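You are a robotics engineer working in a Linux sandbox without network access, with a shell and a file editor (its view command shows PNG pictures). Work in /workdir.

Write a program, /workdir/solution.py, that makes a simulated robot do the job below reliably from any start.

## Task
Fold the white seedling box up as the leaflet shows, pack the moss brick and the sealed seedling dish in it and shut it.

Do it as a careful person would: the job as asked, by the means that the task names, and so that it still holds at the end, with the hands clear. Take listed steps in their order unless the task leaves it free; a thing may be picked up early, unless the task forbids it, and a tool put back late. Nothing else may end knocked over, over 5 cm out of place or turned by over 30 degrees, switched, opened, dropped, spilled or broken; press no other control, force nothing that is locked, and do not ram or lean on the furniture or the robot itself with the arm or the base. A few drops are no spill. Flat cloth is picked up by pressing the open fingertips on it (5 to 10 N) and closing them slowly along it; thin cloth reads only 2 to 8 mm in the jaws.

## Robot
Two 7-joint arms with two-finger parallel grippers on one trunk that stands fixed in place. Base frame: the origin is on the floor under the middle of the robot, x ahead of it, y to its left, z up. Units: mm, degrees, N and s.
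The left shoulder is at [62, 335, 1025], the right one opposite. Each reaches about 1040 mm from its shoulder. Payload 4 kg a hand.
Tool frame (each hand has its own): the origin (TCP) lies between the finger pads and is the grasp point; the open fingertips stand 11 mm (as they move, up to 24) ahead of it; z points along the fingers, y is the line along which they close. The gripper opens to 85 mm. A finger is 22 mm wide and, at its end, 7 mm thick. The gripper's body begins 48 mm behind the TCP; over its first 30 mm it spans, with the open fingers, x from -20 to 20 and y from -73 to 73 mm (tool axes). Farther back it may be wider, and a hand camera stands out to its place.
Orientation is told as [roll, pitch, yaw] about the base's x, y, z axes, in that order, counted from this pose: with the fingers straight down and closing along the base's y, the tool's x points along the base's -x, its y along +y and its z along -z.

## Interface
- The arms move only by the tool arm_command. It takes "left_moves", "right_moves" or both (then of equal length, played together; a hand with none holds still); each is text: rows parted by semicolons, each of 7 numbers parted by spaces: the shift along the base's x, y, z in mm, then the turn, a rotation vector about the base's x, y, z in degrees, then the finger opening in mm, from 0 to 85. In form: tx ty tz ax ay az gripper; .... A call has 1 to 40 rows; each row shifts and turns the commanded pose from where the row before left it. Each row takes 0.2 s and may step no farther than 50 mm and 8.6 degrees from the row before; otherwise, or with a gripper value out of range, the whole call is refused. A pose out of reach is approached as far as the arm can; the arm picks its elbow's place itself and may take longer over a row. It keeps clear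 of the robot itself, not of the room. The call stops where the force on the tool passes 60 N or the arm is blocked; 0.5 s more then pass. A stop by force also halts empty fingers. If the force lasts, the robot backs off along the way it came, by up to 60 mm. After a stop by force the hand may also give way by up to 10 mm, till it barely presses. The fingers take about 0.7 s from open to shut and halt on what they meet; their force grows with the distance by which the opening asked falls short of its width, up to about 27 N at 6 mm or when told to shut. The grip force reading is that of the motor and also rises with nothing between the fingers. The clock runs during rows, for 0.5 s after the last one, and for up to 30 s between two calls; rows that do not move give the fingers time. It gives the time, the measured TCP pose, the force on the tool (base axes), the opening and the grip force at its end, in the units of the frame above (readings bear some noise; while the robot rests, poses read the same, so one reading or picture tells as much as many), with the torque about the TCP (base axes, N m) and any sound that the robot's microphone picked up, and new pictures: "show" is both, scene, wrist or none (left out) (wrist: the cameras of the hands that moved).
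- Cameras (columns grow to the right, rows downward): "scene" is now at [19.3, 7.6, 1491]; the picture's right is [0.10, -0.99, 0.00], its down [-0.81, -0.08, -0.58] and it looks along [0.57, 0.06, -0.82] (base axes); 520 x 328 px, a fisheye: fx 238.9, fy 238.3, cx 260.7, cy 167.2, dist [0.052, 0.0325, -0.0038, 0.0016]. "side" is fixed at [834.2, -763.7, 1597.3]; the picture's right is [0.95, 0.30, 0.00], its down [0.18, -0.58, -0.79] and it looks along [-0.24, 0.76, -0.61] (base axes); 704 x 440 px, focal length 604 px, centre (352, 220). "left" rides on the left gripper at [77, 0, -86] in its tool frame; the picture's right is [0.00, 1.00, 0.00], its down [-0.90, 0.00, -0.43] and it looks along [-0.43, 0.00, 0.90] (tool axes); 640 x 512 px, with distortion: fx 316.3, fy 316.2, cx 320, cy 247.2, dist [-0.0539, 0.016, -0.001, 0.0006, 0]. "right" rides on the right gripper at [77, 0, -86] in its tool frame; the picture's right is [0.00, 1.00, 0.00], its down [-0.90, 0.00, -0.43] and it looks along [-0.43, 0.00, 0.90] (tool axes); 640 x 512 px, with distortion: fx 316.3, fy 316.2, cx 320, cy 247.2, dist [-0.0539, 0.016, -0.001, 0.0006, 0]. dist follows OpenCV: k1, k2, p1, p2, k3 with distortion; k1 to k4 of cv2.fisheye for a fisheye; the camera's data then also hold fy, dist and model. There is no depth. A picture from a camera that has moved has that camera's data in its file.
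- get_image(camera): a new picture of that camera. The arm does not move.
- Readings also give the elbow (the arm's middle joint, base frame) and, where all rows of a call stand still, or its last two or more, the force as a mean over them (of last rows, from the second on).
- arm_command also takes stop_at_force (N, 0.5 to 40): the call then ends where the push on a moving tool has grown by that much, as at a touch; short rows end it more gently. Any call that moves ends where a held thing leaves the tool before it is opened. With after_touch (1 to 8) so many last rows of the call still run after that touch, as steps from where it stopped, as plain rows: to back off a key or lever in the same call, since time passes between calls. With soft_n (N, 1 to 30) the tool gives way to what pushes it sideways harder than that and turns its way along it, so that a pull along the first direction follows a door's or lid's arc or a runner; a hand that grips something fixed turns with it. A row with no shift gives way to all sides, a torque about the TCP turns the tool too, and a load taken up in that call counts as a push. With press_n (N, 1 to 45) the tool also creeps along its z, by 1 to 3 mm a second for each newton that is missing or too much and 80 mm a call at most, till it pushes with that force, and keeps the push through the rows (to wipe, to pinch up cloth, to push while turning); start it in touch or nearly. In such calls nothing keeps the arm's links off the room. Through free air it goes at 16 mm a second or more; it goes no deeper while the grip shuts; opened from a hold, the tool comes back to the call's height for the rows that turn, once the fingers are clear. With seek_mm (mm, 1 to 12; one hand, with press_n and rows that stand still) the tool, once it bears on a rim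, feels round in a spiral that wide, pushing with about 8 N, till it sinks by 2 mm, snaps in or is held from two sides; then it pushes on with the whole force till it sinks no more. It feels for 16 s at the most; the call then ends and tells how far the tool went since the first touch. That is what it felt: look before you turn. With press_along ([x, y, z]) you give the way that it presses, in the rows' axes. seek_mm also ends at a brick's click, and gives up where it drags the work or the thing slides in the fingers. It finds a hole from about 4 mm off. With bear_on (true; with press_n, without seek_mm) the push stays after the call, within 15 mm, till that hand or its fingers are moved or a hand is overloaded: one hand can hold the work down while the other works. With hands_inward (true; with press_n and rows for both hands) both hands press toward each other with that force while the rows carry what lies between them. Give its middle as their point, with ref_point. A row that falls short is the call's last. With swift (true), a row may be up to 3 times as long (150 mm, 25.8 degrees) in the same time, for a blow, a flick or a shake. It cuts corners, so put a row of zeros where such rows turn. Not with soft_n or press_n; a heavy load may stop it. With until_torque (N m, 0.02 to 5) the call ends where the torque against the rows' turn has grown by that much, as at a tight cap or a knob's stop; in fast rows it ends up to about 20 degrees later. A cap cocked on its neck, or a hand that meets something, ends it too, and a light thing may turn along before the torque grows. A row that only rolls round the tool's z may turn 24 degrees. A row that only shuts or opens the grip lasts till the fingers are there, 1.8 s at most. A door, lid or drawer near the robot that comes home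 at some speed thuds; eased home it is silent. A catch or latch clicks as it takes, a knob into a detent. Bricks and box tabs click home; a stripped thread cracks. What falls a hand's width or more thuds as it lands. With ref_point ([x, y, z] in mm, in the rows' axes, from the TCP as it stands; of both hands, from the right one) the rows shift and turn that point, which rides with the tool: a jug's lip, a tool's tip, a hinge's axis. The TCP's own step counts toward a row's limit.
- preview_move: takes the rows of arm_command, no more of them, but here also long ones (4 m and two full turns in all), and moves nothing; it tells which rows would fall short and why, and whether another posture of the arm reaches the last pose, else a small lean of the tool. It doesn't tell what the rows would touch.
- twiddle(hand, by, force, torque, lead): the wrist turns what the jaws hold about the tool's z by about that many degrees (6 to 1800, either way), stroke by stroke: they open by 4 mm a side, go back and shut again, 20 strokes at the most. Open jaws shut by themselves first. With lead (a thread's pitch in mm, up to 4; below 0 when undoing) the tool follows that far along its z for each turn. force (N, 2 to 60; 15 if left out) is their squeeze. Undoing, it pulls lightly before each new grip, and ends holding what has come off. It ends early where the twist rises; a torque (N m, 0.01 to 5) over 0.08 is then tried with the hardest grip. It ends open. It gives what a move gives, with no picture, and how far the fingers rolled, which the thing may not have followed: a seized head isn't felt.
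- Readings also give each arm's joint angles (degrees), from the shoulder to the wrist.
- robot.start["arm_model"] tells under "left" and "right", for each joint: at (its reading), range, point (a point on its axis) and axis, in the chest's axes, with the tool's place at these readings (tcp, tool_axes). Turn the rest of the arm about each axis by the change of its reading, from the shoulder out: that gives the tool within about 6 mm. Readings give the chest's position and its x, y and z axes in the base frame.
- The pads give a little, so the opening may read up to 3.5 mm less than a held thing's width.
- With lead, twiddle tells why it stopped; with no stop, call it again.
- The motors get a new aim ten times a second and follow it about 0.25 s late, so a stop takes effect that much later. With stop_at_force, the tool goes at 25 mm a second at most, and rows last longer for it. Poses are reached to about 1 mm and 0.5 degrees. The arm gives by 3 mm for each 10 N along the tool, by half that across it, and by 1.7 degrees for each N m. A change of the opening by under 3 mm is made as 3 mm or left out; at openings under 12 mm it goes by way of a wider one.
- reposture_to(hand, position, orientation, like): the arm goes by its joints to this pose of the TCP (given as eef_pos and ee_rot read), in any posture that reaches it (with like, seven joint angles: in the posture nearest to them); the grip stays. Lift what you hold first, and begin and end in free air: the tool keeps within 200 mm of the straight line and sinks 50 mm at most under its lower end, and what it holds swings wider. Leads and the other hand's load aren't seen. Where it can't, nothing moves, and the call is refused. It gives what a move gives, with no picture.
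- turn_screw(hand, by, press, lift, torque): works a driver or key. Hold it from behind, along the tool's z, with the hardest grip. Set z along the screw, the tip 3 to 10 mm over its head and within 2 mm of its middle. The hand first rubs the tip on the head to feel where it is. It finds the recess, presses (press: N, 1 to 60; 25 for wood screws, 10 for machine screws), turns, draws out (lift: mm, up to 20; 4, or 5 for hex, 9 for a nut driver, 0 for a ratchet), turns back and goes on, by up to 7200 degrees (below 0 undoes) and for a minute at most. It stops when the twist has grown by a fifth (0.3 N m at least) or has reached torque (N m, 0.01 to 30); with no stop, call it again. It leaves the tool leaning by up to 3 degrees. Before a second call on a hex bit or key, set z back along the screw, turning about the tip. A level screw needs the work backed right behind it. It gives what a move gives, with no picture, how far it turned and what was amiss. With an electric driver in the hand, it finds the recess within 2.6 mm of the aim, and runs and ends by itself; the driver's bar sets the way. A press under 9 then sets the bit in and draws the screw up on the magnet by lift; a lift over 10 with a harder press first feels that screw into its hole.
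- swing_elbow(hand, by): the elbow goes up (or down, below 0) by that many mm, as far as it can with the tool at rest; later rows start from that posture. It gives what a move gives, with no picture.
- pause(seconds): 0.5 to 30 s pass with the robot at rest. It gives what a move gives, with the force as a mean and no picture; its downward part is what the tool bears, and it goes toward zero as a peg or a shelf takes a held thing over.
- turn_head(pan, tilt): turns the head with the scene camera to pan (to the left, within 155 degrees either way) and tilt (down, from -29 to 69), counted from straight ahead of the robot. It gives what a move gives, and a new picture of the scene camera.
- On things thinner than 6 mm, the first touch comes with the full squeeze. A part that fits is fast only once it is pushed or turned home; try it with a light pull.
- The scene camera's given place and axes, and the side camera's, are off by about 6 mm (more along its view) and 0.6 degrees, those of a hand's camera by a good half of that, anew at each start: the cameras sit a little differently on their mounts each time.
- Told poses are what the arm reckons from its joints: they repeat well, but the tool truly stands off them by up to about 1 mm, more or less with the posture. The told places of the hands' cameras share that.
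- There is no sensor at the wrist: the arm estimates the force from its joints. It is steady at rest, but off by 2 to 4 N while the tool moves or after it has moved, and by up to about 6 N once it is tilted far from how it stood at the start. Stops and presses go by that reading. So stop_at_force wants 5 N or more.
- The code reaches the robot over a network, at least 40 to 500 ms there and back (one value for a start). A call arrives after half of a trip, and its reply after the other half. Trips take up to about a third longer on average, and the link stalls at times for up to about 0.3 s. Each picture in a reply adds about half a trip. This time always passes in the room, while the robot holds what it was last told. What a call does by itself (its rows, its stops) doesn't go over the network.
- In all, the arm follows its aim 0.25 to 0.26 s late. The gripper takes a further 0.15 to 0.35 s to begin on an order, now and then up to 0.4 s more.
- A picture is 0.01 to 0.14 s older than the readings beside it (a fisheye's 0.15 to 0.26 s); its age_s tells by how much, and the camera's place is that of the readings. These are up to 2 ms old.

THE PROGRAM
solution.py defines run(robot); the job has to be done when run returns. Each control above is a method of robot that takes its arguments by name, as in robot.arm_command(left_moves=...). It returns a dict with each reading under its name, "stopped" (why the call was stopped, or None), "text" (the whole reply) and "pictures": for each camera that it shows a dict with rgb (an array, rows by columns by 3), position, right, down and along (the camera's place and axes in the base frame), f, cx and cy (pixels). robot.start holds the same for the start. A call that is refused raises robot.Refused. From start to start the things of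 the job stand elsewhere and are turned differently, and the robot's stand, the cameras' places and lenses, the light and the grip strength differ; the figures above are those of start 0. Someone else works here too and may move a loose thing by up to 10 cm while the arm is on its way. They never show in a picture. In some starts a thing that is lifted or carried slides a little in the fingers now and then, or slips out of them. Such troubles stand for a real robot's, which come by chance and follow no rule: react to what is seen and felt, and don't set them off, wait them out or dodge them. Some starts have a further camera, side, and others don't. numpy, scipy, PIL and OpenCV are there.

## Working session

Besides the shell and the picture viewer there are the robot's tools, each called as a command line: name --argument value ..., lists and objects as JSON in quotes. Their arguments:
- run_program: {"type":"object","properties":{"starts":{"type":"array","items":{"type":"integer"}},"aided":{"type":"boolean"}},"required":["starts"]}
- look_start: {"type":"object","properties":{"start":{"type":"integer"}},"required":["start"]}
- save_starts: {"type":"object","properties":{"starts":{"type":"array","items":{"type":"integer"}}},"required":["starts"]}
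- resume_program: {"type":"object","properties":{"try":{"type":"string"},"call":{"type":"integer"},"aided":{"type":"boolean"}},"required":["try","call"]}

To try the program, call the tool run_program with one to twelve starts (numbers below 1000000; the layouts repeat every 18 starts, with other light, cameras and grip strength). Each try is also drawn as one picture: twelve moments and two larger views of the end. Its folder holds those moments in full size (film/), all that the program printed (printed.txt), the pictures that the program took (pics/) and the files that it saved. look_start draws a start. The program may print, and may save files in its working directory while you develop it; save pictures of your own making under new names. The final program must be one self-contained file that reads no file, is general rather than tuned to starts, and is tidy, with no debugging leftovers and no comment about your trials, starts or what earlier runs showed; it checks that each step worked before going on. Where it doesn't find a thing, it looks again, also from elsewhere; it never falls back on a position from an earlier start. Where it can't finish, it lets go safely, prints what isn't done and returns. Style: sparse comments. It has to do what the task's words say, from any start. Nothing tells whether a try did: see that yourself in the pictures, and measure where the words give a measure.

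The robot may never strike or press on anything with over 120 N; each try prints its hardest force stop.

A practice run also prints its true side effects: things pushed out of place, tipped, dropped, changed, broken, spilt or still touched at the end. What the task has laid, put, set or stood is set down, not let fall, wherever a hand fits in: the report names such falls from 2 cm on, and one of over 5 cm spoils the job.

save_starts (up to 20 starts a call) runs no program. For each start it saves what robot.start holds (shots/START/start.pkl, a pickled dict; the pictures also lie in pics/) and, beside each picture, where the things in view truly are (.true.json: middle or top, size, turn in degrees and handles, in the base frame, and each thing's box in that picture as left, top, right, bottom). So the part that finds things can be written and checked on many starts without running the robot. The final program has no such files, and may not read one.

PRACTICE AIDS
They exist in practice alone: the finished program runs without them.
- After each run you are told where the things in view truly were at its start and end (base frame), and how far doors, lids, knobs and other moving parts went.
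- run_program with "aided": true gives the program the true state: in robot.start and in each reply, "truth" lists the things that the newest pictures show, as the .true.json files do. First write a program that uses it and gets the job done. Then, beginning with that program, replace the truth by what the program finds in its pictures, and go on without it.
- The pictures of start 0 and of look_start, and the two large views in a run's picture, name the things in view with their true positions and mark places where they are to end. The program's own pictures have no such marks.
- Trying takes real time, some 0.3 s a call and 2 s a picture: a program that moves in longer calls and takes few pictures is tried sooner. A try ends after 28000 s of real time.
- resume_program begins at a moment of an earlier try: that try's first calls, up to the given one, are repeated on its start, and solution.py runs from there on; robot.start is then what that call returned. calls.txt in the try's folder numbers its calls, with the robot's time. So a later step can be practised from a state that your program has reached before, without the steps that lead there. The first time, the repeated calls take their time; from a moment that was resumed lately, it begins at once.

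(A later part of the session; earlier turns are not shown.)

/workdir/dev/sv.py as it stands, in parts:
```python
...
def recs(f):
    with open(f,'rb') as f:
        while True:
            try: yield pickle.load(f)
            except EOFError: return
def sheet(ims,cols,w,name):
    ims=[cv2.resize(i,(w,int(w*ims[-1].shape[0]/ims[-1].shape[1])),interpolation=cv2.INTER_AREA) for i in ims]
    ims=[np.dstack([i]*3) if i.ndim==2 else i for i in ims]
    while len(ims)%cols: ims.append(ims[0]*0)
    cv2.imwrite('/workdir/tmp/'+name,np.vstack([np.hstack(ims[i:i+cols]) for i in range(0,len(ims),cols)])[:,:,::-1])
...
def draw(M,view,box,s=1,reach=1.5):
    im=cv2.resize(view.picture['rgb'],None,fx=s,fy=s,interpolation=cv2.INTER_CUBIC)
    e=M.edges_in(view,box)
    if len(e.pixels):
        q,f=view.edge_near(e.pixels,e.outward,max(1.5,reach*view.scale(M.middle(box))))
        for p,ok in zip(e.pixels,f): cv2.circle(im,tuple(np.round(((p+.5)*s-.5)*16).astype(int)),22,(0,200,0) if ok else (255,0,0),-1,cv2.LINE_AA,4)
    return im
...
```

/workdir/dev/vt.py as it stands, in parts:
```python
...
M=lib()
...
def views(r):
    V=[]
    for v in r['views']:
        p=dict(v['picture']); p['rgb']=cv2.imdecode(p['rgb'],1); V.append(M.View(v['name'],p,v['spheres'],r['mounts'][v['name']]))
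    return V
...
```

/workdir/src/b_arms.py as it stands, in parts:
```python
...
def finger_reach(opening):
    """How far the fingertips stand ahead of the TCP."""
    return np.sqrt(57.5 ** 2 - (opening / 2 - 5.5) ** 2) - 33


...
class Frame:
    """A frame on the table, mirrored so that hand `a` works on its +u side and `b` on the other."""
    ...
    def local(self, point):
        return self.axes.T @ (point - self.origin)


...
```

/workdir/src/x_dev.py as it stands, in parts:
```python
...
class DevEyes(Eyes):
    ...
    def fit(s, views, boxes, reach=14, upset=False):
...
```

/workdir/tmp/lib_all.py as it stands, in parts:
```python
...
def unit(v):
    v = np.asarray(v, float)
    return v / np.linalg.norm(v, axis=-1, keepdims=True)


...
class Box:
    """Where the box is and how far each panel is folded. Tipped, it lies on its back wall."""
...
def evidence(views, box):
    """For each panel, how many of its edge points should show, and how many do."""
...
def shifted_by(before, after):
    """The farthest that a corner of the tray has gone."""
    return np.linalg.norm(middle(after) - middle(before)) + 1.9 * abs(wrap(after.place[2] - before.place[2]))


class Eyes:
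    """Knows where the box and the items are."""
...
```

```bash
cd /workdir; cat src/d_xeyes.py src/e_plan.py dev/vt.py dev/ed.py
```

```text
# ---------------------------------------------------------------- keeping track

CALIBRATION_TOUR = (-70, 420), (20, 320), (110, 320)  # the camera's azimuth and distance
SHORT_TOUR = (-20, 340), (110, 340)


def shifted_by(before, after):
    """The farthest that a corner of the tray has gone."""
    return np.linalg.norm(middle(after) - middle(before)) + 1.9 * abs(wrap(after.place[2] - before.place[2]))


class Eyes:
    """Knows where the box and the items are."""

    def __init__(self, arms):
        self.arms, self.robot = arms, arms.robot
        self.mounts = {name: np.zeros(6) for name in MOUNT_SLACK}
        self.box, self.outcomes, self.bench = Box((500, 0, -90)), [], None
        self.spots, self.packed = {}, set()

    def view(self, name):
        picture = self.robot.get_image(camera=name)['pictures'][name]
        return View(name, picture, self.arms.spheres(), self.mounts[name])

    def head_views(self):
        """With the hands out of the way: ahead, then to either side."""
        self.arms.park(*SIDE)
        for pan in (0, -40, 40):
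            picture = self.robot.turn_head(pan=pan, tilt=55)['pictures']['scene']
            yield View('scene', picture, self.arms.spheres(), self.mounts['scene'])

    def spot_box(self, boxes):
        for view in self.head_views():
            box, merit = max((search_map(view, box) for box in boxes), key=lambda found: found[1])
            if merit > 0.4:
                return view, box
        raise Trouble('the box is not to be seen')

    def tour(self, target, stops):
        views = []
        for h in SIDE:
            for azimuth, distance in stops:
                self.arms.travel({h: self.arms.viewpoint(h, target, SIDE[h] * azimuth, distance)}, 200)
                views.append(self.view(h))
            self.arms.park(h)
        return views

    def survey(self):
        """Find the flat blank, calibrate the cameras on it, and map the table."""
        head, box = self.spot_box([self.box])
        views = [head, *self.tour(middle(box) + spin(box.place[2]) @ (40 * Y), CALIBRATION_TOUR)]
        mounts = dict(self.mounts)
        box = refine(views, search_place(views[1:], box, 24), mounts, (14, 14, 8, 4, 2))
        if not all(confirmed([view], box, 0.7) for view in views):
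            raise Trouble('the box has been moved')
        self.box, self.mounts, self.spots = box, mounts, {}
        for item, seen_in in ((BRICK, views[:1]), (DISH, views)):
            self.spots[item] = search_item(seen_in, item, np.array([550, -100]), 600, 4, avoid=self.spots.values())[0]
        self.bench = Bench(views, box, self.spots)

    def fit(self, views, boxes, reach=14, upset=False):
        """Take the one of these boxes that the views bear out best. The first is the likeliest.

        After an upset any fold that has been made may have changed.
        """
        angles = {name: [box.angle[name] for box in boxes] for name in HINGES}
        fits = []
        for expected in boxes:
            box = refine(views, search_place(views, expected, reach))
            folds = [name for name in box.loose_folds() if np.ptp(angles[name]) > 0 or upset and abs(box.angle[name]) > 10]
            for name in folds:
                box = search_angle(views, box, name, min(angles[name]) - (45 if upset else 12), max(angles[name]) + 12)
            if folds:
                box = refine(views, box.but(angle=LOCKED if box.locked() else ()))
            doubt = sum(surprise(box.angle[name] - expected.angle[name]) for name in folds) + 4 * bool(fits)
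            fits.append((seen_merit(views, box) - doubt, confirmed(views, box), box))
        _, seen, box = max(fits, key=lambda found: found[0])
        if not seen:
            raise Trouble('the box is not as expected')
        self.box = box

    def look(self, hands, reach=14):
        self.fit([self.view(h) for h in hands], [self.box], reach)

    def expect(self, *outcomes, tipped=None):
        """Name the angles that the next step should leave, and those that it may leave if it fails."""
        self.outcomes = [{'angle': angles, 'tipped': tipped} for angles in outcomes]

    def judge(self, hands=SIDE):
        """See which of the expected outcomes has come about, if any."""
        self.fit([self.view(h) for h in hands], [self.box.but(**outcome) for outcome in [*self.outcomes, {}]])
        self.outcomes = []

    def relocate(self):
        """Look at the box afresh: where it last was, or else where the head sees it."""
        boxes = [self.box.but(**outcome) for outcome in [{}, *self.outcomes]]
        boxes += [box.but(tipped=not box.tipped) for box in boxes if box.angle['back'] > 15 and box.angle['lid'] < 20]
        try:
            self.fit(self.tour(middle(self.box), SHORT_TOUR), boxes, 30, True)
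        except Trouble:
            _, found = self.spot_box(boxes)
            self.fit(self.tour(middle(found), SHORT_TOUR), [box.but(found.place) for box in boxes], 40, True)
        self.outcomes = []

    def loose(self):
        return {item: spot for item, spot in self.spots.items() if item not in self.packed}

    def search(self, views, item, reach, cell):
        spot, others = self.spots[item], [spot for other, spot in self.spots.items() if other is not item]
        floor = CARD * (self.box.outside_tray(spot[:2]) < 0)
        spot, _ = search_item(views, item, spot, reach, cell, floor=floor, avoid=others)
        spot, contrast = search_item(views, item, spot, 2 * cell, 1.5, spot[2] + np.arange(-8, 9, 2), floor)
        return centre_dish(views[0], spot, floor) if item is DISH and len(views) == 1 else spot, contrast

    def find(self, item, h):
        """Measure an item from the hand above it. If it is gone, look for it from several places."""
        spot, contrast = self.search([self.view(h)], item, 24, 3)
        if contrast > 0.18:
            self.spots[item] = spot
            return spot
        views = [next(self.head_views()), *self.tour(np.r_[self.spots[item][:2], TABLE], SHORT_TOUR)]
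        for reach in (170, 600):
            spot, contrast = self.search(views, item, reach, 4)
            if contrast > 0.1:
                self.spots[item] = spot
                break
        raise Trouble('the %s was not where it had been' % item.name)


# ---------------------------------------------------------------- where on the table to work

# For each step, the farthest poses of hands a and b: u, v, z, azimuth, lean toward u, lean toward v.
REACH = {
    'sides': [((135, 0, 60, 0, 0, 0), (-35, 0, 7, 180, -22, 0)), ((60, 0, 30, 0, 20, 0), (-35, 0, 90, 180, -22, 0)),
              ((140, -92, 18, 0, 10, 0), (-40, 0, 7, 180, -25, 0)), ((60, 90, 10, 0, 10, 0), (-40, 0, 7, 180, -25, 0))],
    'front': [((0, -150, 0, 90, 0, 0), (0, 5, 90, 90, 0, 30)), ((0, -175, 15, 90, 0, -20), (0, 5, 7, 90, 0, 30)),
              ((0, -60, 60, 90, 0, -20), (0, 5, 7, 90, 0, 30))],
    'roll': [((25, -160, 30, 0, 8, -18), (-20, 25, 90, 90, 0, 26)), ((25, -35, 40, 0, 8, 15), (-20, 25, 7, 90, 0, 26)),
             ((38, -61, 27, 0, 20, 0), (-55, -60, 44, 90, -20, 0))],
    'back': [((0, -80, 30, 90, 0, -20), (0, 103, 90, 90, 0, 36)), ((0, 96, 133, 90, 0, -20), (0, 103, 7, 90, 0, 36))],
    'wings': [((125, 180, 60, 0, 0, 0), (-35, 180, 90, 180, -25, 0)), ((60, 180, 10, 0, 10, 0), (-35, 180, 7, 180, -25, 0))],
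    'flap': [((32, 155, 7, 0, 30, 0), (-18, 275, 60, 90, 0, 0)), ((32, 155, 90, 0, 30, 0), (-18, 230, 20, 90, 0, 12))],
    'shut': [((86, -40, 26, 270, 0, -25), (-45, 220, 130, 90, 0, 6)), ((86, -35, 26, 270, 0, -25), (-45, -20, 120, 90, 0, 6)),
             ((44, -35, 55, 0, 6, -15), (0, 67, 32, 90, 0, 12))],
}
# Steps that are done on both sides, and how far the holding hand may be turned in them.
SWINGS = {'sides': (0, -30, 30, -60, 60), 'wings': (0, -30, 30, -60)}
THINGS_HEIGHT = 110

# The steps of a stage; then, on the +u side, points that need the table, that like it, that need room,
# and points from which the items should be a hand's width away.
Stage = namedtuple('Stage', 'steps props rests sweep aloof', defaults=[()])
BLANK = Stage(('sides',), [(35, 0)], [(135, 0)], [(150, 0)])
TRAY = Stage(('sides', 'front', 'roll'), [(65, -60), (65, 60), (20, -110)], [(135, 0), (0, -155), (60, -110)],
             [(150, 0), (156, 92), (156, -92), (0, -185)])
LID_FOLDS = Stage(('back', 'wings', 'flap'), [(46, 0), (50, 75), (50, 190)], [(122, 180), (0, 268)],
                  [(142, 180), (18, 325), (0, -95)])
CLOSING = Stage(('shut',), [(75, -50), (65, 55)], [(86, -66), (86, 66)], [(118, -45), (50, 100), (85, 150), (60, 210)],
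                [(65, -40), (65, 40), (90, 120), (90, 190), (30, 200)])


def laid_out(places, points):
    """The table positions of points given in the frames of these places."""
    (c, s), (u, v) = cs(places[:, 2:]), np.array(points, float).T
    return np.stack([places[:, :1] + c * u - s * v, places[:, 1:2] + s * u + c * v], -1)


def mirrored(points):
    return [(s * u, v) for u, v in points for s in (-1, 1)]


def way_between(start, goal, count=25):
    """Places on the way, turning about the middle of the blank."""
    first, last = laid_out(np.array([start, goal]), [(0, 54)])[:, 0]
    return np.array([[*laid_out(place[None], [(0, -54)])[0, 0], place[2]]
                     for place in np.linspace([*first, start[2]], [*last, goal[2]], count)])


def carried(pose, places):
    """A pose in the box's frame, at each of these places."""
    turns = Rotation.from_rotvec(np.outer(places[:, 2], Z), degrees=True).as_matrix()
    return turns @ pose.p + places * [1, 1, 0], turns @ pose.R


def handles(box):
    """Poses, in the box's frame, that pinch a raised side."""
    R, t = box.but((0, 0, 0)).frames()
    for side, s in SIDE.items():
        k, angle = NAMES.index(side + ' side'), box.angle[side + ' side']
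        if angle > 45:
            tip = R[k] @ (s * (HALF_U + 26), -10, 0) + t[k] - TABLE * Z
            yield from (Frame((0, 0, 0))(*tip, tool(azimuth, s * (90 - angle) / 2)) for azimuth in (90, 270))


class Planner:
    def __init__(self, arms, eyes):
        self.arms, self.eyes = arms, eyes

    def strain(self, h, p, R):
        """The arm's strain, and how near its camera comes to the other things."""
        camera = p + R @ CAMERA
        room = np.maximum(self.eyes.bench.clearance(camera[:, :2]), camera[:, 2] - TABLE - THINGS_HEIGHT)
        return self.arms.linkage[h].strain(p, R) + excess(-room, -35, 40)

    def effort(self, step, places, side, a, swing=0):
        """How hard this step is for the two arms at each place, with hand `a` on this side."""
        w, worst = Frame((0, 0, 0), side), 0
        for pair in REACH[step]:
            strain, limbs, crossing = (swing / 200) ** 2, [], 0
            for h, spec, turn in zip((a, OTHER[a]), pair, (0, swing)):
                p, R = carried(w(*spec[:3], spin(turn) @ tool(*spec[3:])), places)
                wrist, elbow, _, _ = self.arms.linkage[h].posture(p, R)
                strain, crossing = strain + self.strain(h, p, R), crossing + SIDE[h] * wrist[:, 1]
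                limbs.append(np.concatenate([np.linspace((p + 2 * wrist) / 3, wrist, 2), np.linspace(wrist, elbow, 5)[1:4]]))
            gap = np.linalg.norm(limbs[0][:, None] - limbs[1], axis=-1).min((0, 1))
            worst = np.maximum(worst, strain + excess(-gap, -150, 35) + excess(crossing, 50, 100))
        return worst

    def role(self, step):
        """The hand that had better be `a` in this step."""
        return min(SIDE, key=lambda a: self.effort(step, self.eyes.box.place[None], a, a)[0])

    def hands_for(self, step, side):
        """The hand that works on this side, the one that holds, and how far that one is turned."""
        options = [(a, swing) for a in SIDE for swing in SWINGS[step]]
        a, swing = min(options, key=lambda option: self.effort(step, self.eyes.box.place[None], side, *option)[0])
        return a, OTHER[a], spin(swing)

    def outline(self):
        """Points along the low edges of the box, in its own frame."""
        points = self.eyes.box.but((0, 0, 0)).points()
        return points[points[:, 2] < TABLE + 30, :2]

    def crowding(self, places, points):
        xy = laid_out(places, points)
        gap = np.minimum(self.eyes.bench.clearance(xy), item_gap(xy, self.eyes.loose()) + 4)
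        return excess(-gap.min(1), -24, 16) + excess(-gap, -5, 3).sum(1)

    def overhang(self, places, points, margin, scale):
        return excess(-self.eyes.bench.inset(laid_out(places, points)).min(1), -margin, scale)

    def cost(self, stage, places):
        cost = self.overhang(places, mirrored(stage.props), 22, 18)
        cost += np.minimum(self.overhang(places, mirrored(stage.rests), 15, 50), 0.5)
        held = cost < max(6, cost.min() + 1)
        cost[~held] += 1000
        cost[held] += self.crowding(places[held], np.vstack([mirrored(stage.sweep), self.outline()]))
        if stage.aloof:
            cost[held] += excess(-item_gap(laid_out(places[held], mirrored(stage.aloof)), self.eyes.loose()).min(1), -75, 30)
        for step in stage.steps:
            efforts = np.min([[self.effort(step, places[held], a, a, swing) for a in SIDE] for swing in SWINGS.get(step, [0])], 0)
            cost[held] += efforts.max(0) if step in SWINGS else efforts.min(0)
        return cost

    def side_cost(self, places, side):
        """How hard it is to fold up this side of the flat blank."""
        facing = places + [0, 0, 180 * (side == 'left')]
        return (np.min([self.effort('sides', places, side, a, swing) for a in SIDE for swing in SWINGS['sides']], 0)
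                + self.overhang(places, mirrored(BLANK.props), 30, 18) + self.crowding(facing, BLANK.sweep)
                + np.minimum(self.overhang(facing, BLANK.rests, 15, 50), 0.5))

    def nudge(self):
        """The shift that the flat blank needs before a side can be folded, or None."""
        shifts = np.mgrid[-120:121:10, -120:121:10, 0:1].reshape(3, -1).T
        places, length = self.eyes.box.place + shifts, np.linalg.norm(shifts, axis=1)
        cost = np.min([self.side_cost(places, side) for side in SIDE], 0) + self.crowding(places, self.outline())
        best = np.argmin(cost + (length > 0) + length / 200)
        return shifts[best] if length[best] else None

    def stroke(self, way):
        """The strain, hand and pinch with which the box is best drawn along this way."""
        return min(((self.strain(h, *carried(pinch, way)).max(), h, pinch) for pinch in handles(self.eyes.box) for h in SIDE),
                   key=lambda option: option[0])

    def strokes(self, way):
        """The trouble of going this way, in one stroke or in two, and the first stroke."""
        crowding, half = self.crowding(way, self.outline()), len(way) // 2
        trouble = np.max(np.maximum(crowding - crowding[0], 0) + self.overhang(way, [(0, 50)], 50, 20))
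        options = []
        for parts in ([way], [way[:half + 1], way[half:]]):
            strokes = [self.stroke(part) for part in parts]
            options.append((trouble + max(stroke[0] for stroke in strokes) / 2 + 0.15 * len(parts), (*strokes[0][1:], parts[0])))
        return min(options, key=lambda option: option[0])

    def plan(self, stage):
        """The next stroke toward a place that suits this stage; None if the box lies well enough."""
        start = self.eyes.box.place
        grid = np.mgrid[280:620:10, -340:340:10, -140:-30:5].reshape(3, -1).T.astype(float)
        cost = self.cost(stage, grid) + np.hypot(*(grid - start)[:, :2].T) / 600 + np.abs(wrap(grid[:, 2] - start[2])) / 200
        best = (self.cost(stage, start[None])[0] - 0.2, None)
        for k in np.argsort(cost)[:400:8]:
            turn = wrap(grid[k, 2] - start[2])
            for goal in [np.r_[grid[k, :2], start[2] + t] for t in (turn, turn - 360 * np.sign(turn)) if abs(t) < 250]:
                if cost[k] < best[0]:
                    trouble, stroke = self.strokes(way_between(start, goal))
                    best = min(best, (cost[k] + trouble, stroke), key=lambda option: option[0])
        return best[1]
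import sys,glob,time,pickle; sys.path.insert(0,'/workdir/dev')
from sv import *
M=lib()
def sh(k): return ''.join(x[0] for x in k.split()) if ' ' in k else k[:3].upper()
def views(r):
    V=[]
    for v in r['views']:
        p=dict(v['picture']); p['rgb']=cv2.imdecode(p['rgb'],1); V.append(M.View(v['name'],p,v['spheres'],r['mounts'][v['name']]))
    return V
def data(runs=None,kind='fit'):
    for f in sorted(glob.glob('/workdir/runs/*/looks2.pkl')):
        run=f.split('/')[-2]
        if runs and not any(run.startswith(x) for x in runs): continue
        for i,r in enumerate(recs(f)):
            if r['kind']==kind and r['true'] is not None: r['id']='%s:%d'%(run[:3]+'_'+run[9:],r['n']); yield r
def sub(f,*pairs):
    f='/workdir/src/'+f; s=open(f).read()
    for a,b in zip(pairs[::2],pairs[1::2]):
        assert s.count(a)==1,(f,s.count(a),a); s=s.replace(a,b)
    open(f,'w').write(s)
def between(f,a,b,new):
    f='/workdir/src/'+f; s=open(f).read(); i=s.index(a); j=s.index(b,i) if b else len(s)
    open(f,'w').write(s[:i]+new+s[j:])
```

```bash
cd /workdir; ls runs | tail -30; cat dev/vf.py | head -50; cat dev/sv.py; cat src/d_wbench.py
```

```text
137_start37
138_start37
139_start37
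140_start37
141_start37
142_start37
143_start37
144_start37
145_start37
146_start38
146_start42
147_start42
148_start42
149_start42
150_start42
151_start22
152_start39
152_start40
152_start47
152_start53
153_start40
154_start40
155_start41
155_start48
155_start51
155_start52
155_start57
156_start57
157_start57
158_start52
"""whole fit on recorded judges"""
import sys; sys.path.insert(0,'/workdir/dev')
from vt import *
E=M.Eyes.__new__(M.Eyes); n=0; t0=time.time(); last=None
for r in data(sys.argv[1:]):
    T=M.Box(*r['true']); before=last; last=T
    if not r['ranges'] or before is None or len(r['ranges'])>8 and 'boxes' not in r: continue
    P=M.Box(*r['prior'])
    boxes=[M.Box(*b) for b in r['boxes']] if 'boxes' in r else [P,before.but(P.place)]
    if 'boxes' not in r:
        boxes[1]=P.but(angle={k:before.angle[k] for k in r['ranges']},tipped=before.tipped)
        if 'top' in r['ranges']: boxes.append(P.but(angle={'front': 52, 'top': 40, 'inner': 76}))
    boxes=[b.but(boxes[-1].place,{k:boxes[-1].angle[k] for k in M.HINGES if np.ptp([x.angle[k] for x in boxes])<7}) for b in boxes]
    n+=1; V=views(r)
    try: E.fit(V,boxes,r.get('reach',14),r.get('reach',14)>25 and len(V)>2)
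    except M.Trouble as e: print(r['id'],e); continue
    G=E.box; b={sh(k):(round(G.angle[k]),round(T.angle[k])) for k in M.HINGES if abs(G.angle[k]-T.angle[k])>8 and k in r['fresh']}
    if b or M.shifted_by(G,T)>4.5 or G.tipped!=T.tipped: print(r['id'],b,G.place-T.place,G.tipped)
print(n,'%.1fs each'%((time.time()-t0)/n))
import pickle,cv2,numpy as np,glob,re
def survey(n):
    f=sorted(glob.glob(f'/workdir/runs/*_start{n}/survey.pkl'))[-1]
    P=pickle.load(open(f,'rb'))
    for p in P: p['rgb']=cv2.imdecode(p['rgb'],1)
    return P
def recs(f):
    with open(f,'rb') as f:
        while True:
            try: yield pickle.load(f)
            except EOFError: return
def sheet(ims,cols,w,name):
    ims=[cv2.resize(i,(w,int(w*ims[-1].shape[0]/ims[-1].shape[1])),interpolation=cv2.INTER_AREA) for i in ims]
    ims=[np.dstack([i]*3) if i.ndim==2 else i for i in ims]
    while len(ims)%cols: ims.append(ims[0]*0)
    cv2.imwrite('/workdir/tmp/'+name,np.vstack([np.hstack(ims[i:i+cols]) for i in range(0,len(ims),cols)])[:,:,::-1])
def lib():
    import types
    src=''.join(open(f).read() for f in sorted(glob.glob('/workdir/src/[a-g]_*.py')))
    open('/workdir/tmp/lib_all.py','w').write(src)
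    import sys; sys.path.insert(0,'/workdir/tmp'); import lib_all; return lib_all
TRUE={0:(496,175,-43),1:(604,85,77),2:(450,-210,-100),3:(434,136,-75),4:(535,-4,-8),5:(435,-34,-76),6:(493,127,106),7:(413,76,-58),8:(419,98,-78),9:(417,98,-89),10:(423,139,-52),11:(498,238,-63),12:(451,204,-21),13:(478,129,-78),14:(516,142,-24),15:(420,136,-107),16:(383,-232,-115),17:(589,48,-42)}
SURV=[19,20,22,24,7,29,12,33,16]
def arms_of(M,n):
    class R: pass
    r=R(); r.start=pickle.load(open(f'/workdir/shots/{n%18}/start.pkl','rb')); return M.Arms(r)
def survey_views(M,n):
    A=arms_of(M,n); V=[]
    for p in survey(n):
        S=[]
        for h in M.SIDE:
            sh,e,w=np.c_[A.linkage[h].forward(p['joints'][h])[2][1::2],[60,60,55]]
            S+=[M.hand_spheres(M.Pose(*p['hands'][h])),np.linspace(sh,e,7),np.linspace(e,w,6)]
        V.append(M.View(p['name'],p,np.vstack(S)))
    return V
def draw(M,view,box,s=1,reach=1.5):
    im=cv2.resize(view.picture['rgb'],None,fx=s,fy=s,interpolation=cv2.INTER_CUBIC)
    e=M.edges_in(view,box)
    if len(e.pixels):
        q,f=view.edge_near(e.pixels,e.outward,max(1.5,reach*view.scale(M.middle(box))))
        for p,ok in zip(e.pixels,f): cv2.circle(im,tuple(np.round(((p+.5)*s-.5)*16).astype(int)),22,(0,200,0) if ok else (255,0,0),-1,cv2.LINE_AA,4)
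    return im
np.set_printoptions(precision=2,suppress=True,linewidth=200)
def calibrated(M,n):
    V=survey_views(M,n); f=f'/workdir/tmp/cal{n}.pkl'
    import os
    if not os.path.exists(f):
        mounts={k:np.zeros(6) for k in ('left','right','scene')}
        b=M.refine(V[:1]+V[3:],M.Box(TRUE[n%18]),mounts,(14,8,4,2)); pickle.dump((mounts,b.place),open(f,'wb'))
    mounts,pl=pickle.load(open(f,'rb'))
    for v in V: v.remount(mounts[v.name])
    return V,M.Box(pl)
def up(im): return np.ascontiguousarray(im[::-1,::-1])
def job_from(M,run,n,k=-1):
    class R:
        class Refused(Exception): pass
    r=R(); r.start=pickle.load(open(f'/workdir/shots/{n%18}/start.pkl','rb')); J=M.Job(r); E=J.eyes
    S=pickle.load(open(f'/workdir/runs/{run}/state.pkl','rb')); E.mounts=S['mounts']; E.bench=M.Bench.__new__(M.Bench); E.bench.__dict__.update(S['bench'])
    E.spots={i:S['spots'][i.name] for i in (M.BRICK,M.DISH)}
    return J


# ---------------------------------------------------------------- the table and what is on it

def item_contrasts(item, mean, u, v):
    """How far each part of the item's top differs, as it should, from its neighbour. 1 is clearly."""
    if item is BRICK:
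        band = mean((np.abs(u) < 22) & (np.abs(v) < 24))
        for s in (-1, 1):
            beside = mean((np.abs(u) < 22) & (np.abs(s * v - 29) < 5))
            end = mean((np.abs(s * u - 30) < 7.5) & (np.abs(v) < 24))
            around = mean((np.abs(s * u - 36) < 13) & (np.abs(v) < 35) & ((s * u > 37.5) | (np.abs(v) > 24)))
            yield from ((band - beside) @ [3, 0, 0], (band - end) @ [3, 0, 0], (end - around) @ [0, 4, 1])
    else:
        r, sector = np.hypot(u, v), (np.degrees(np.arctan2(v, u)) // 45) % 8
        for k in range(8):
            change = mean((sector == k) & (r > 13) & (r < 25)) - mean((sector == k) & (r > 26) & (r < 36))
            yield change @ [5, 1.5, 0] + np.abs(change[..., 2])


def item_merits(view, item, grid, cell, yaws):
    """Mean and least contrast for each yaw and cell; nan where the view does not show it."""
    shown = np.float32(view.shows(grid))[..., None]
    tint = np.log(sample(view.rgb, view.pixels(grid)) + 8) @ np.float32([[-1, 0, 0.3], [1, 1, 0.5], [0, -1, 0.2]])
    layers = np.dstack([tint * shown, shown])
    x, y = np.meshgrid(*[np.arange(-56, 57, cell)] * 2, indexing='ij')

    def mean(mask):
        sums = cv2.filter2D(layers, -1, np.float32(mask / mask.sum()), borderType=cv2.BORDER_CONSTANT)
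        return np.where(sums[..., 3:] > 0.6, sums[..., :3] / np.maximum(sums[..., 3:], 0.6), np.nan)

    contrasts = np.array([list(item_contrasts(item, mean, c * x + s * y, c * y - s * x)) for c, s in map(cs, yaws)])
    contrasts = 1.5 * np.tanh(contrasts / 1.5)
    return contrasts.mean(1), contrasts.min(1)


def search_item(views, item, centre, reach, cell, yaws=range(0, 180, 12), floor=0, avoid=()):
    """Place, yaw and least contrast of what looks most like the item within `reach` of `centre`."""
    yaws = yaws if item is BRICK else [0]
    line = np.arange(-((reach + 56) // cell), (reach + 56) // cell + 1) * cell
    height = TABLE + floor + ITEM_HEIGHT - (0 if item is BRICK else 3)
    grid = np.dstack([*np.meshgrid(centre[0] + line, centre[1] + line, indexing='ij'), np.full((len(line),) * 2, height)])
    merits = np.array([item_merits(view, item, grid, cell, yaws) for view in views])
    mean, least = np.nansum(merits, 0) / (np.isfinite(merits).sum(0) + 0.5 * (len(views) > 1) + 1e-6)
    away = np.linalg.norm(grid[..., :2] - centre[:2], axis=2)
    merit = np.where(away <= reach, mean + 0.5 * least - away / 2000, -np.inf)
    for spot in avoid:
        merit[:, np.linalg.norm(grid[..., :2] - spot[:2], axis=2) < 35] = -np.inf
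    k, i, j = np.unravel_index(merit.argmax(), merit.shape)
    return np.array([*grid[i, j, :2], yaws[k]]), least[k, i, j]


def centre_dish(view, spot, floor):
    """Centre the dish by its rim, which shows even where its lid mirrors the light."""
    ring = np.c_[np.transpose(cs(np.arange(0, 360, 5))), np.zeros(72)]
    centres = np.r_[spot[:2], TABLE + floor + ITEM_HEIGHT - 1] + np.mgrid[-9:10, -9:10, 0:1].reshape(3, -1).T
    grey = np.log(blur(view.rgb.mean(2), 0.7) + 10)
    inner, outer = (sample(grey, view.pixels(centres[:, None] + r * ring)) for r in (25.6, 27))
    return np.r_[centres[np.tanh(np.abs(outer - inner) / 0.15).sum(1).argmax(), :2], 0]


def item_gap(xy, spots):
    """How far these points are from the nearest of the items."""
    gap = np.full(xy.shape[:-1], 999.0)
    for item, spot in spots.items():
        local = np.abs((xy - spot[:2]) @ spin(spot[2])[:2, :2])
        core, radius = (np.array([item.length, item.width]) / 2 - 4, 4) if item is BRICK else (0, item.width / 2)
        gap = np.minimum(gap, np.linalg.norm(np.maximum(local - core, 0), axis=-1) - radius)
    return gap


def to_cells(xy):
    return (xy - MAP[0, 0, :2]) / CELL


def footprint(box):
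    mask = np.zeros(MAP_X.shape, np.uint8)
    for panel, R, t in zip(PANELS.values(), *box.frames()):
        corners = np.array(panel.corners) @ R[:2, :2].T + t[:2]
        cv2.fillConvexPoly(mask, np.int32(to_cells(corners)[:, ::-1].round()), 1)
    return mask > 0


def best_run(values):
    """Start and end of the stretch with the greatest sum."""
    total = np.r_[0, np.cumsum(values)]
    end = (total - np.minimum.accumulate(total)).argmax()
    return total[:end + 1].argmin(), end


class Bench:
    """The table's edges and what stands on it. Its bare top is where views from different places agree."""

    def __init__(self, views, box, spots):
        shown = np.float32([view.shows(MAP) for view in views])
        logs = np.array([np.log(sample(blur(view.rgb, 1), view.pixels(MAP)) + 10) for view in views])
        agreement, slopes = self.agreement(logs.mean(3), shown)
        card = ndimage.binary_dilation(footprint(box), iterations=2)
        grain = np.angle(np.sum(np.exp(4j * np.arctan2(slopes[..., 1], slopes[..., 0])) * (agreement > 0.5) * ~card), deg=True) / 4
        merit = np.where(card, 0.05, agreement - 0.3)
        _, self.normals, self.offsets = max((self.rectangle(merit, grain + turn) for turn in range(-8, 9, 2)), key=lambda found: found[0])
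        outside = MAP[..., :2] @ self.normals.T - self.offsets
        bands = [(np.abs(outside[..., k] - 60) < 40) & (np.delete(outside, k, 2).max(2) < 0) & ~card for k in range(4)]
        brinks = self.normals[:, 0] < [0.3 if np.sum(agreement[band] - 0.14) <= 0 else -0.3 for band in bands]
        for k in np.flatnonzero(brinks):
            self.sharpen(k, logs, shown * ~card)
        outside = MAP[..., :2] @ self.normals.T - self.offsets
        bare = (agreement > 0.6) & (outside.max(2) < 0) & ~card
        tints = np.diff(logs, axis=3)
        odd = [np.linalg.norm(tint - np.median(tint[bare & (seen > 0)], 0), axis=2) > 0.12 for tint, seen in zip(tints, shown)]
        odd = ((odd * shown).sum(0) > 0.65 * shown.sum(0)) & (agreement < 0.7) & (outside.max(2) < -4)
        raised = ndimage.binary_opening((agreement < 0.2) & (outside.max(2) < -20), np.ones((5, 5)))
        to_items = item_gap(MAP[..., :2], spots)
        things = ndimage.binary_opening((odd | raised) & ~card & (to_items > 22), np.ones((3, 3)))
        known = (outside[..., ~brinks] < -18).all(2) | (to_items < 35)  # the foot of a thing passes for table
        self.room = np.float32(CELL * ndimage.distance_transform_edt(known & ~things))

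    def sharpen(self, k, logs, shown):
        """Move one edge onto the line nearby at which all views change colour."""
        normal, along = self.normals[k].copy(), self.normals[(k + 1) % 4]
        ends = -self.offsets[(k + 3) % 4], self.offsets[(k + 1) % 4]
        centre = normal * self.offsets[k] + along * np.mean(ends)
        run = np.arange(ends[0], ends[1], CELL) - np.mean(ends)
        shifts, best = np.arange(-35, 36, 2), -np.inf
        for turn in np.arange(-4, 4.1, 0.5):
            n, t = spin(turn)[:2, :2] @ normal, spin(turn)[:2, :2] @ along
            cells = to_cells(centre + shifts[:, None, None] * n + run[:, None] * t)[..., ::-1]
            change = np.array([sample(log, cells + 0.7 * n[::-1]) - sample(log, cells - 0.7 * n[::-1]) for log in logs])
            weight = np.array([sample(seen, cells) for seen in shown])
            merit = (np.minimum(np.linalg.norm(change, axis=3), 0.25) * weight).sum((0, 2)) / (weight.sum((0, 2)) + 1)
            if merit.max() > best:
                best, self.normals[k], self.offsets[k] = merit.max(), n, centre @ n + shifts[merit.argmax()]

    @staticmethod
    def agreement(greys, shown):
        slopes = np.array([np.dstack(np.gradient(blur(grey, 0.7) - blur(grey, 2))) for grey in greys])
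        power = (slopes ** 2).sum(3)
        slopes *= (shown / np.sqrt(power + 0.3 * np.array([blur(p, 1.5) for p in power]) + 1e-8))[..., None]
        own = (slopes ** 2).sum((0, 3))
        shared = blur((slopes.sum(0) ** 2).sum(2) - own, 1.5)
        return shared / (blur(own * np.maximum(shown.sum(0) - 1, 0), 1.5) + 0.5), slopes.sum(0)

    @staticmethod
    def rectangle(merit, angle):
        """The most merit that a rectangle at this angle holds, and its normals and offsets."""
        axes = spin(angle)[:2, :2].T
        bins = np.round(MAP[..., :2] @ axes.T / CELL).astype(int).reshape(-1, 2)
        low = bins.min(0)
        turned_map = np.zeros(bins.max(0) - low + 1)
        np.add.at(turned_map, tuple((bins - low).T), merit.ravel())
        peak = np.unravel_index(blur(turned_map, 12).argmax(), turned_map.shape)
        across = (max(0, peak[1] - 20), peak[1] + 20)
        for _ in range(3):
            along = best_run(turned_map[:, slice(*across)].sum(1))
            across = best_run(turned_map[slice(*along)].sum(0))
        start, end = (np.array([along, across]).T + low - 0.5) * CELL
        return turned_map[slice(*along), slice(*across)].sum(), np.vstack([axes, -axes]), np.r_[end, -start]

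    def inset(self, xy):
        """How far these points are inside the table's edges."""
        return (self.offsets - xy @ self.normals.T).min(-1)

    def clearance(self, xy):
        """How far these points are from the other things on the table."""
        return sample(self.room, to_cells(xy)[..., ::-1])
```

```bash
cd /workdir; cat > tmp/pk.py <<'E'
import sys; sys.path.insert(0,'/workdir/dev')
from vt import *
E=M.Eyes.__new__(M.Eyes); ims=[]
for f in sorted(glob.glob('/workdir/runs/1[3-5]*/looks2.pkl')):
    R=list(recs(f))
    for a,r,c in zip(R,R[1:],R[2:]):
        if a['kind']=='item' and r['kind']=='fit' and c['kind']=='fit' and r['true'] and len(r['views'])==1 and c['n']-r['n']<12 and r['prior'][1]['flap']>20:
            P,T=M.Box(*r['prior']),M.Box(*r['true']); item=M.BRICK if 'brick' in a['item'] else M.DISH
            V=views(r); v=V[0]
            p=v.picture; ax=np.array([p['right'],p['down'],p['along']]); 
            z=ax.T@np.array([0,-0.43,0.90]); x=ax.T@np.array([0,-0.9,-0.43]); tcp=p['position']-77*x+86*z
            tip=tcp+z*(M.finger_reach(item.width)-6)
            out=[]
            for mask in (0,1):
                if mask:
                    xx=M.unit(x*[1,1,0]); v.spheres=np.vstack([v.spheres]+[np.r_[tip+k*xx*(item.length-item.width)/2,item.width/2+(6 if item is M.BRICK else 3)] for k in (-1.3,0,1.3)])
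                try: E.fit(V,[P]); G=E.box
                except M.Trouble: G=None
                sh_=lambda b:'%d/%d'%tuple(x.sum() for x in M.evidence(V,b)[::-1])
                out+=['|',G and M.Frame(T.place).local(np.r_[G.place[:2],740])[:2].round(1),sh_(P),G and sh_(G)]
            print(f[14:25],r['n'],item.name[:4],'%.1f'%M.shifted_by(P,T),*out)
            if f[14:25] in('155_start52','146_start38','155_start51'): ims.append(draw(M,v,P))
sheet(ims,3,640,'a.png')
E
python3 tmp/pk.py
```

```text
141_start37 273 moss 4.0 | [ 0.1 -0.1] 31/96 92/98 | [ 0.1 -0.1] 31/96 92/98
141_start37 289 seed 1.0 | [ 0.1 -0.4] 115/141 130/140 | [ 0.1 -0.4] 115/141 130/140
146_start38 241 moss 1.6 | [7.6 1.6] 81/102 86/105 | [0.1 1.6] 76/90 87/92
146_start38 257 seed 2.9 | [-0.3  1.1] 80/100 95/101 | [-0.6  1.1] 71/88 86/89
152_start39 242 moss 4.6 | [-0.1 -1. ] 7/98 88/96 | [-0.1 -1. ] 7/98 88/96
152_start39 294 seed 0.2 | [-1.2 -0.9] 76/96 86/95 | [-1.  -0.8] 67/85 84/84
152_start40 281 moss 4.0 | [ 2.8 -0.1] 83/104 102/106 | [1.5 0. ] 78/93 89/93
152_start40 297 seed 2.3 | [-0.3  0.2] 91/154 128/153 | [-0.3  0.3] 91/154 129/153
152_start47 257 moss 1.8 | [ 2.3 -1. ] 103/106 105/108 | [ 1.1 -0.9] 93/96 94/97
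152_start47 273 seed 2.8 | [ 0.2 -0.5] 54/127 117/127 | [ 0.2 -0.5] 54/127 117/127
152_start53 242 moss 2.5 | [1.7 0.5] 89/127 74/97 | [1.7 0.5] 89/127 74/97
152_start53 258 seed 2.1 | [-0.9  0.6] 73/158 139/149 | [-0.9  0.6] 73/158 139/149
155_start41 262 moss 1.2 | [-1.3 -0.4] 107/112 107/112 | [-2.  -0.3] 96/101 95/101
155_start41 278 seed 1.8 | [-2.2 -0.1] 69/139 127/140 | [-2.2 -0.1] 92/139 126/140
155_start48 245 moss 2.9 | [ 0.1 -0.9] 103/134 120/131 | [-0.1 -0.7] 94/122 113/120
155_start48 261 seed 1.8 | [ 0.5 -0.1] 112/122 115/123 | [ 0.5 -0.1] 112/122 115/123
155_start51 238 moss 1.7 | [7.8 0. ] 76/91 84/92 | [2.  0.2] 71/79 75/80
155_start51 254 seed 0.4 | [-2.1 -0.8] 82/101 90/101 | [-2.6 -0.9] 79/89 87/90
155_start52 323 moss 4.5 | [1.  1.5] 74/107 95/104 | [2.1 1.4] 72/96 92/95
155_start52 339 moss 2.5 | [12.5  1.3] 88/104 86/105 | [2.7 1.3] 81/93 84/93
155_start52 355 seed 1.2 | [1.3 1.2] 125/152 144/154 | [1.2 1.3] 125/152 146/155
155_start52 371 moss 1.8 | [9.2 1.2] 85/104 93/107 | [2.4 1.2] 81/93 88/96
```

View /workdir/tmp/a.png

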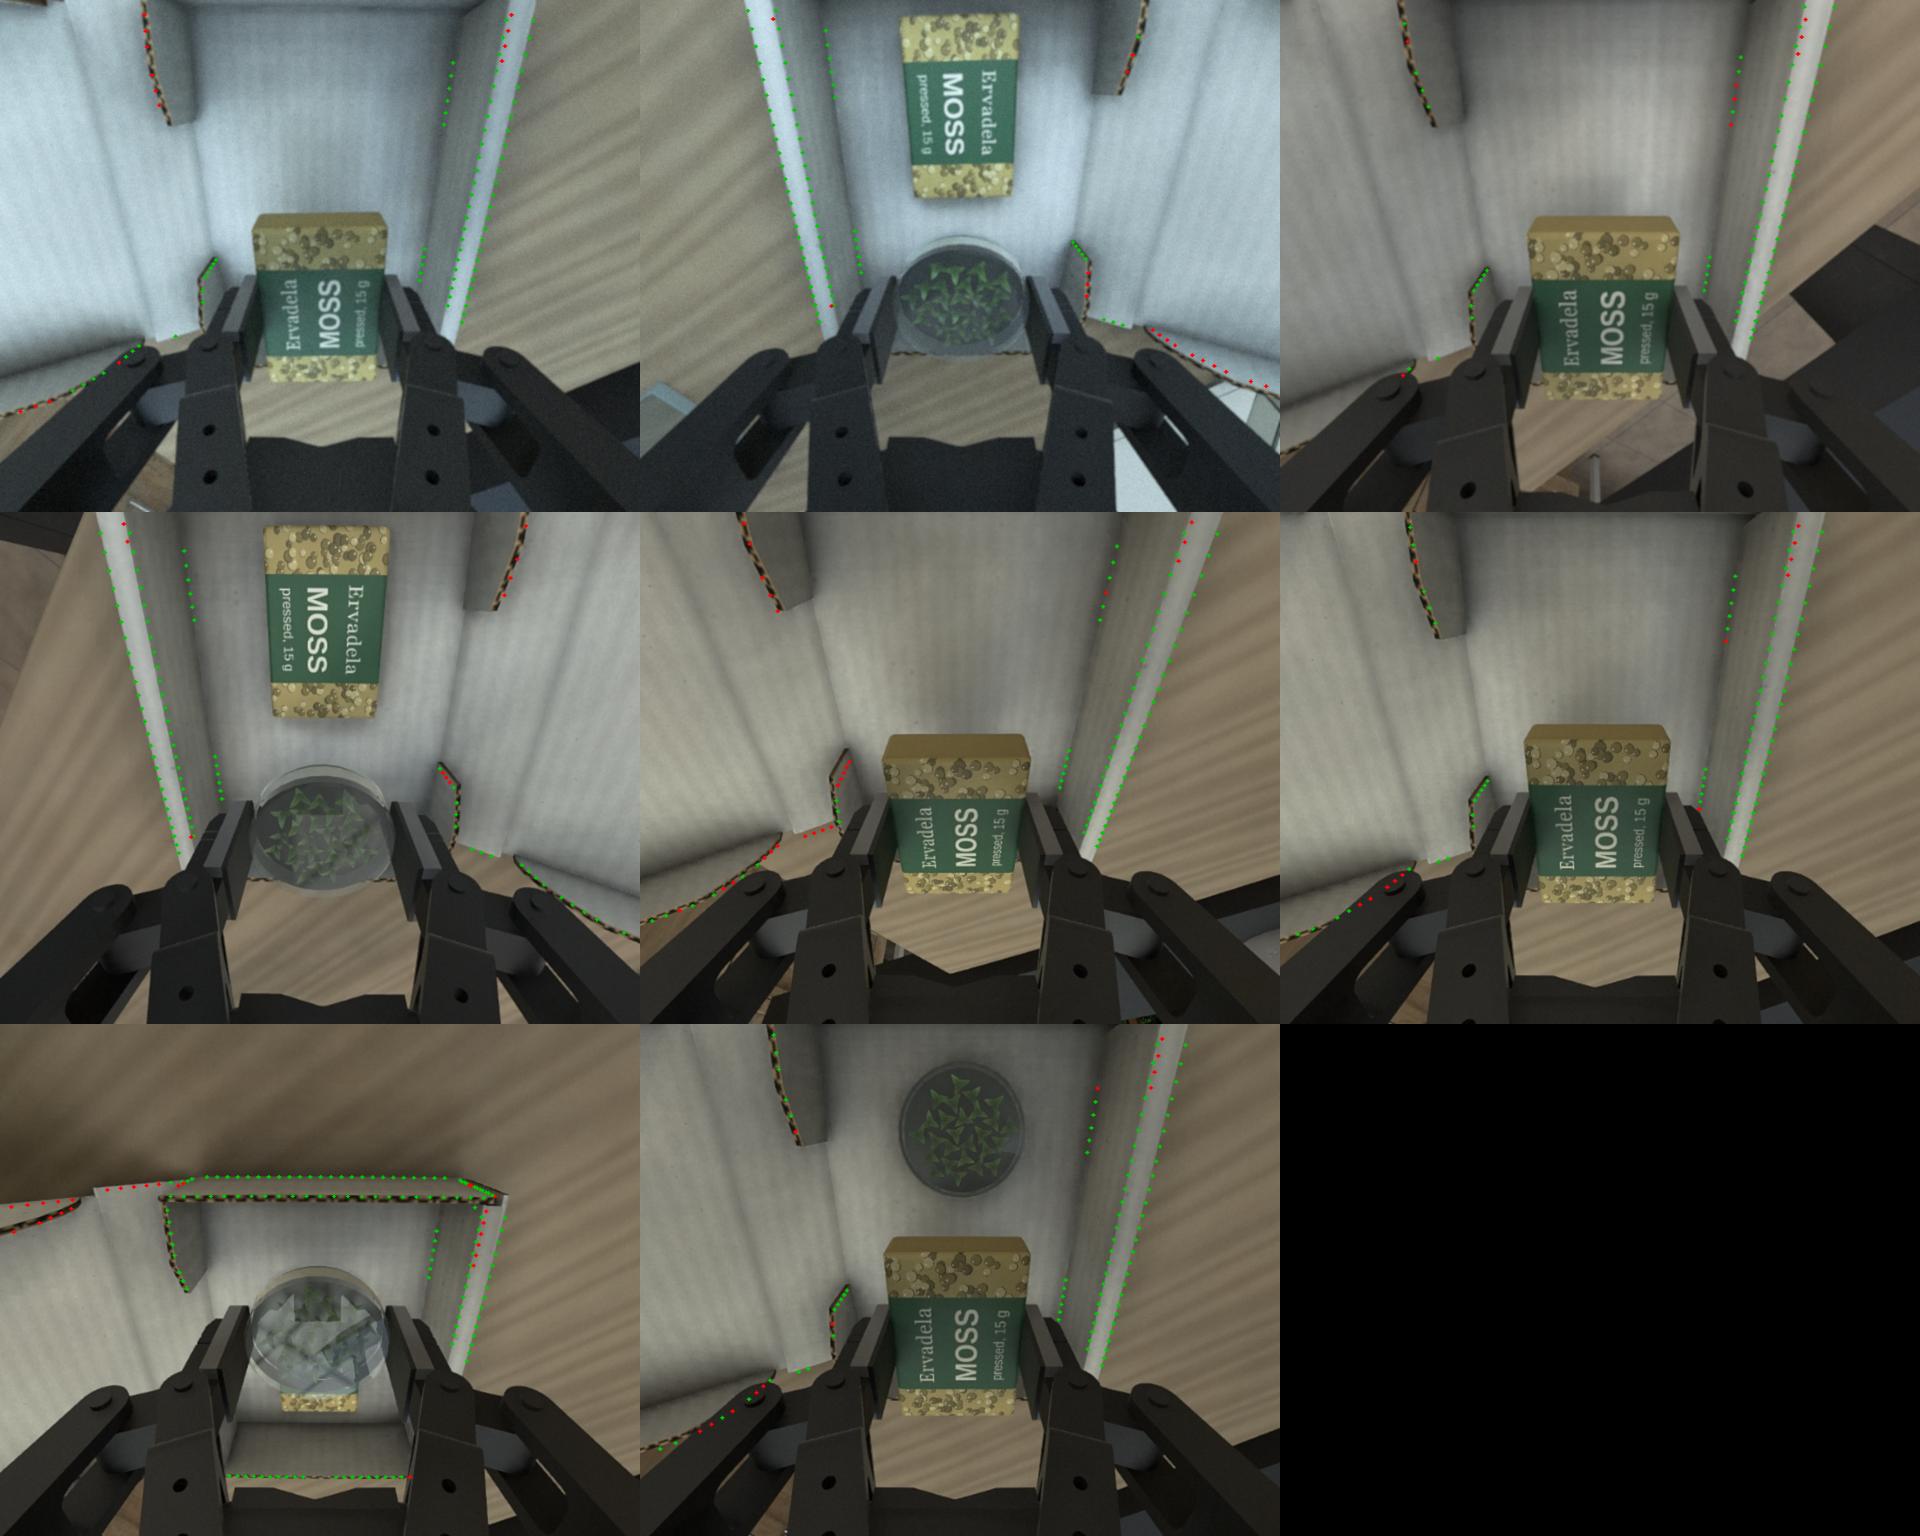

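```bash
cd /workdir; cat runs/158_start52/printed.txt | cut -c1-170 | head -60; grep -l caught runs/1[0-5]*/printed.txt | head -30
```

```text
  4 @466,-281,-36 FRO 38 INN 30 lbe 87 lfe 88 ls 92 rbe 87 rfe 88 rs 92
  9 @468,-284,-36 
   11 wipe r [ 26.6 -37.1  52.8] [ 0.8 -0.5  3.3] g 0.0 FRO 91 INN 73 lfe 90 rfe 90 TOP 15
   13 straddle r [ 26.4 -60.3  21.7] [1.1 7.4 4.9] g 19.6 @468,-286,-36 INN 139 TOP 13
   15 caught r [ 26.4 -61.9  21.7] [0.5 5.2 4.8] g 17.0 INN 137 TOP 21
   17 caught r [ 26.4 -62.6  21.7] [ 0.8  5.5 -3.2] g 16.3 TOP 24
   19 caught r [ 26.6 -63.6  21.8] [ 1.2  5.2 -7.7] g 15.9 INN 134 TOP 26
   21 caught r [ 26.9 -63.7  24.7] [  2.3   1.9 -12.1] g 15.5 
   23 caught r [ 26.9 -63.5  28.1] [  3.4   2.7 -12.7] g 15.2 @468,-288,-36 BAC 3
   25 caught r [ 26.7 -63.6  34.2] [  3.    2.4 -13.1] g 14.4 
   27 caught r [ 26.8 -64.1  37.8] [  2.8   0.8 -12.8] g 12.9 
   29 caught r [ 27.  -63.5  40.6] [  3.2   2.7 -14.2] g 12.9 
   31 squeezed r [ 26.7 -63.   43.4] [  4.    4.4 -14.4] g 12.9 BAC 6
the front wall is not between the fingers
runs/135_start34/printed.txt
runs/141_start37/printed.txt
runs/147_start42/printed.txt
runs/150_start42/printed.txt
runs/158_start52/printed.txt
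```

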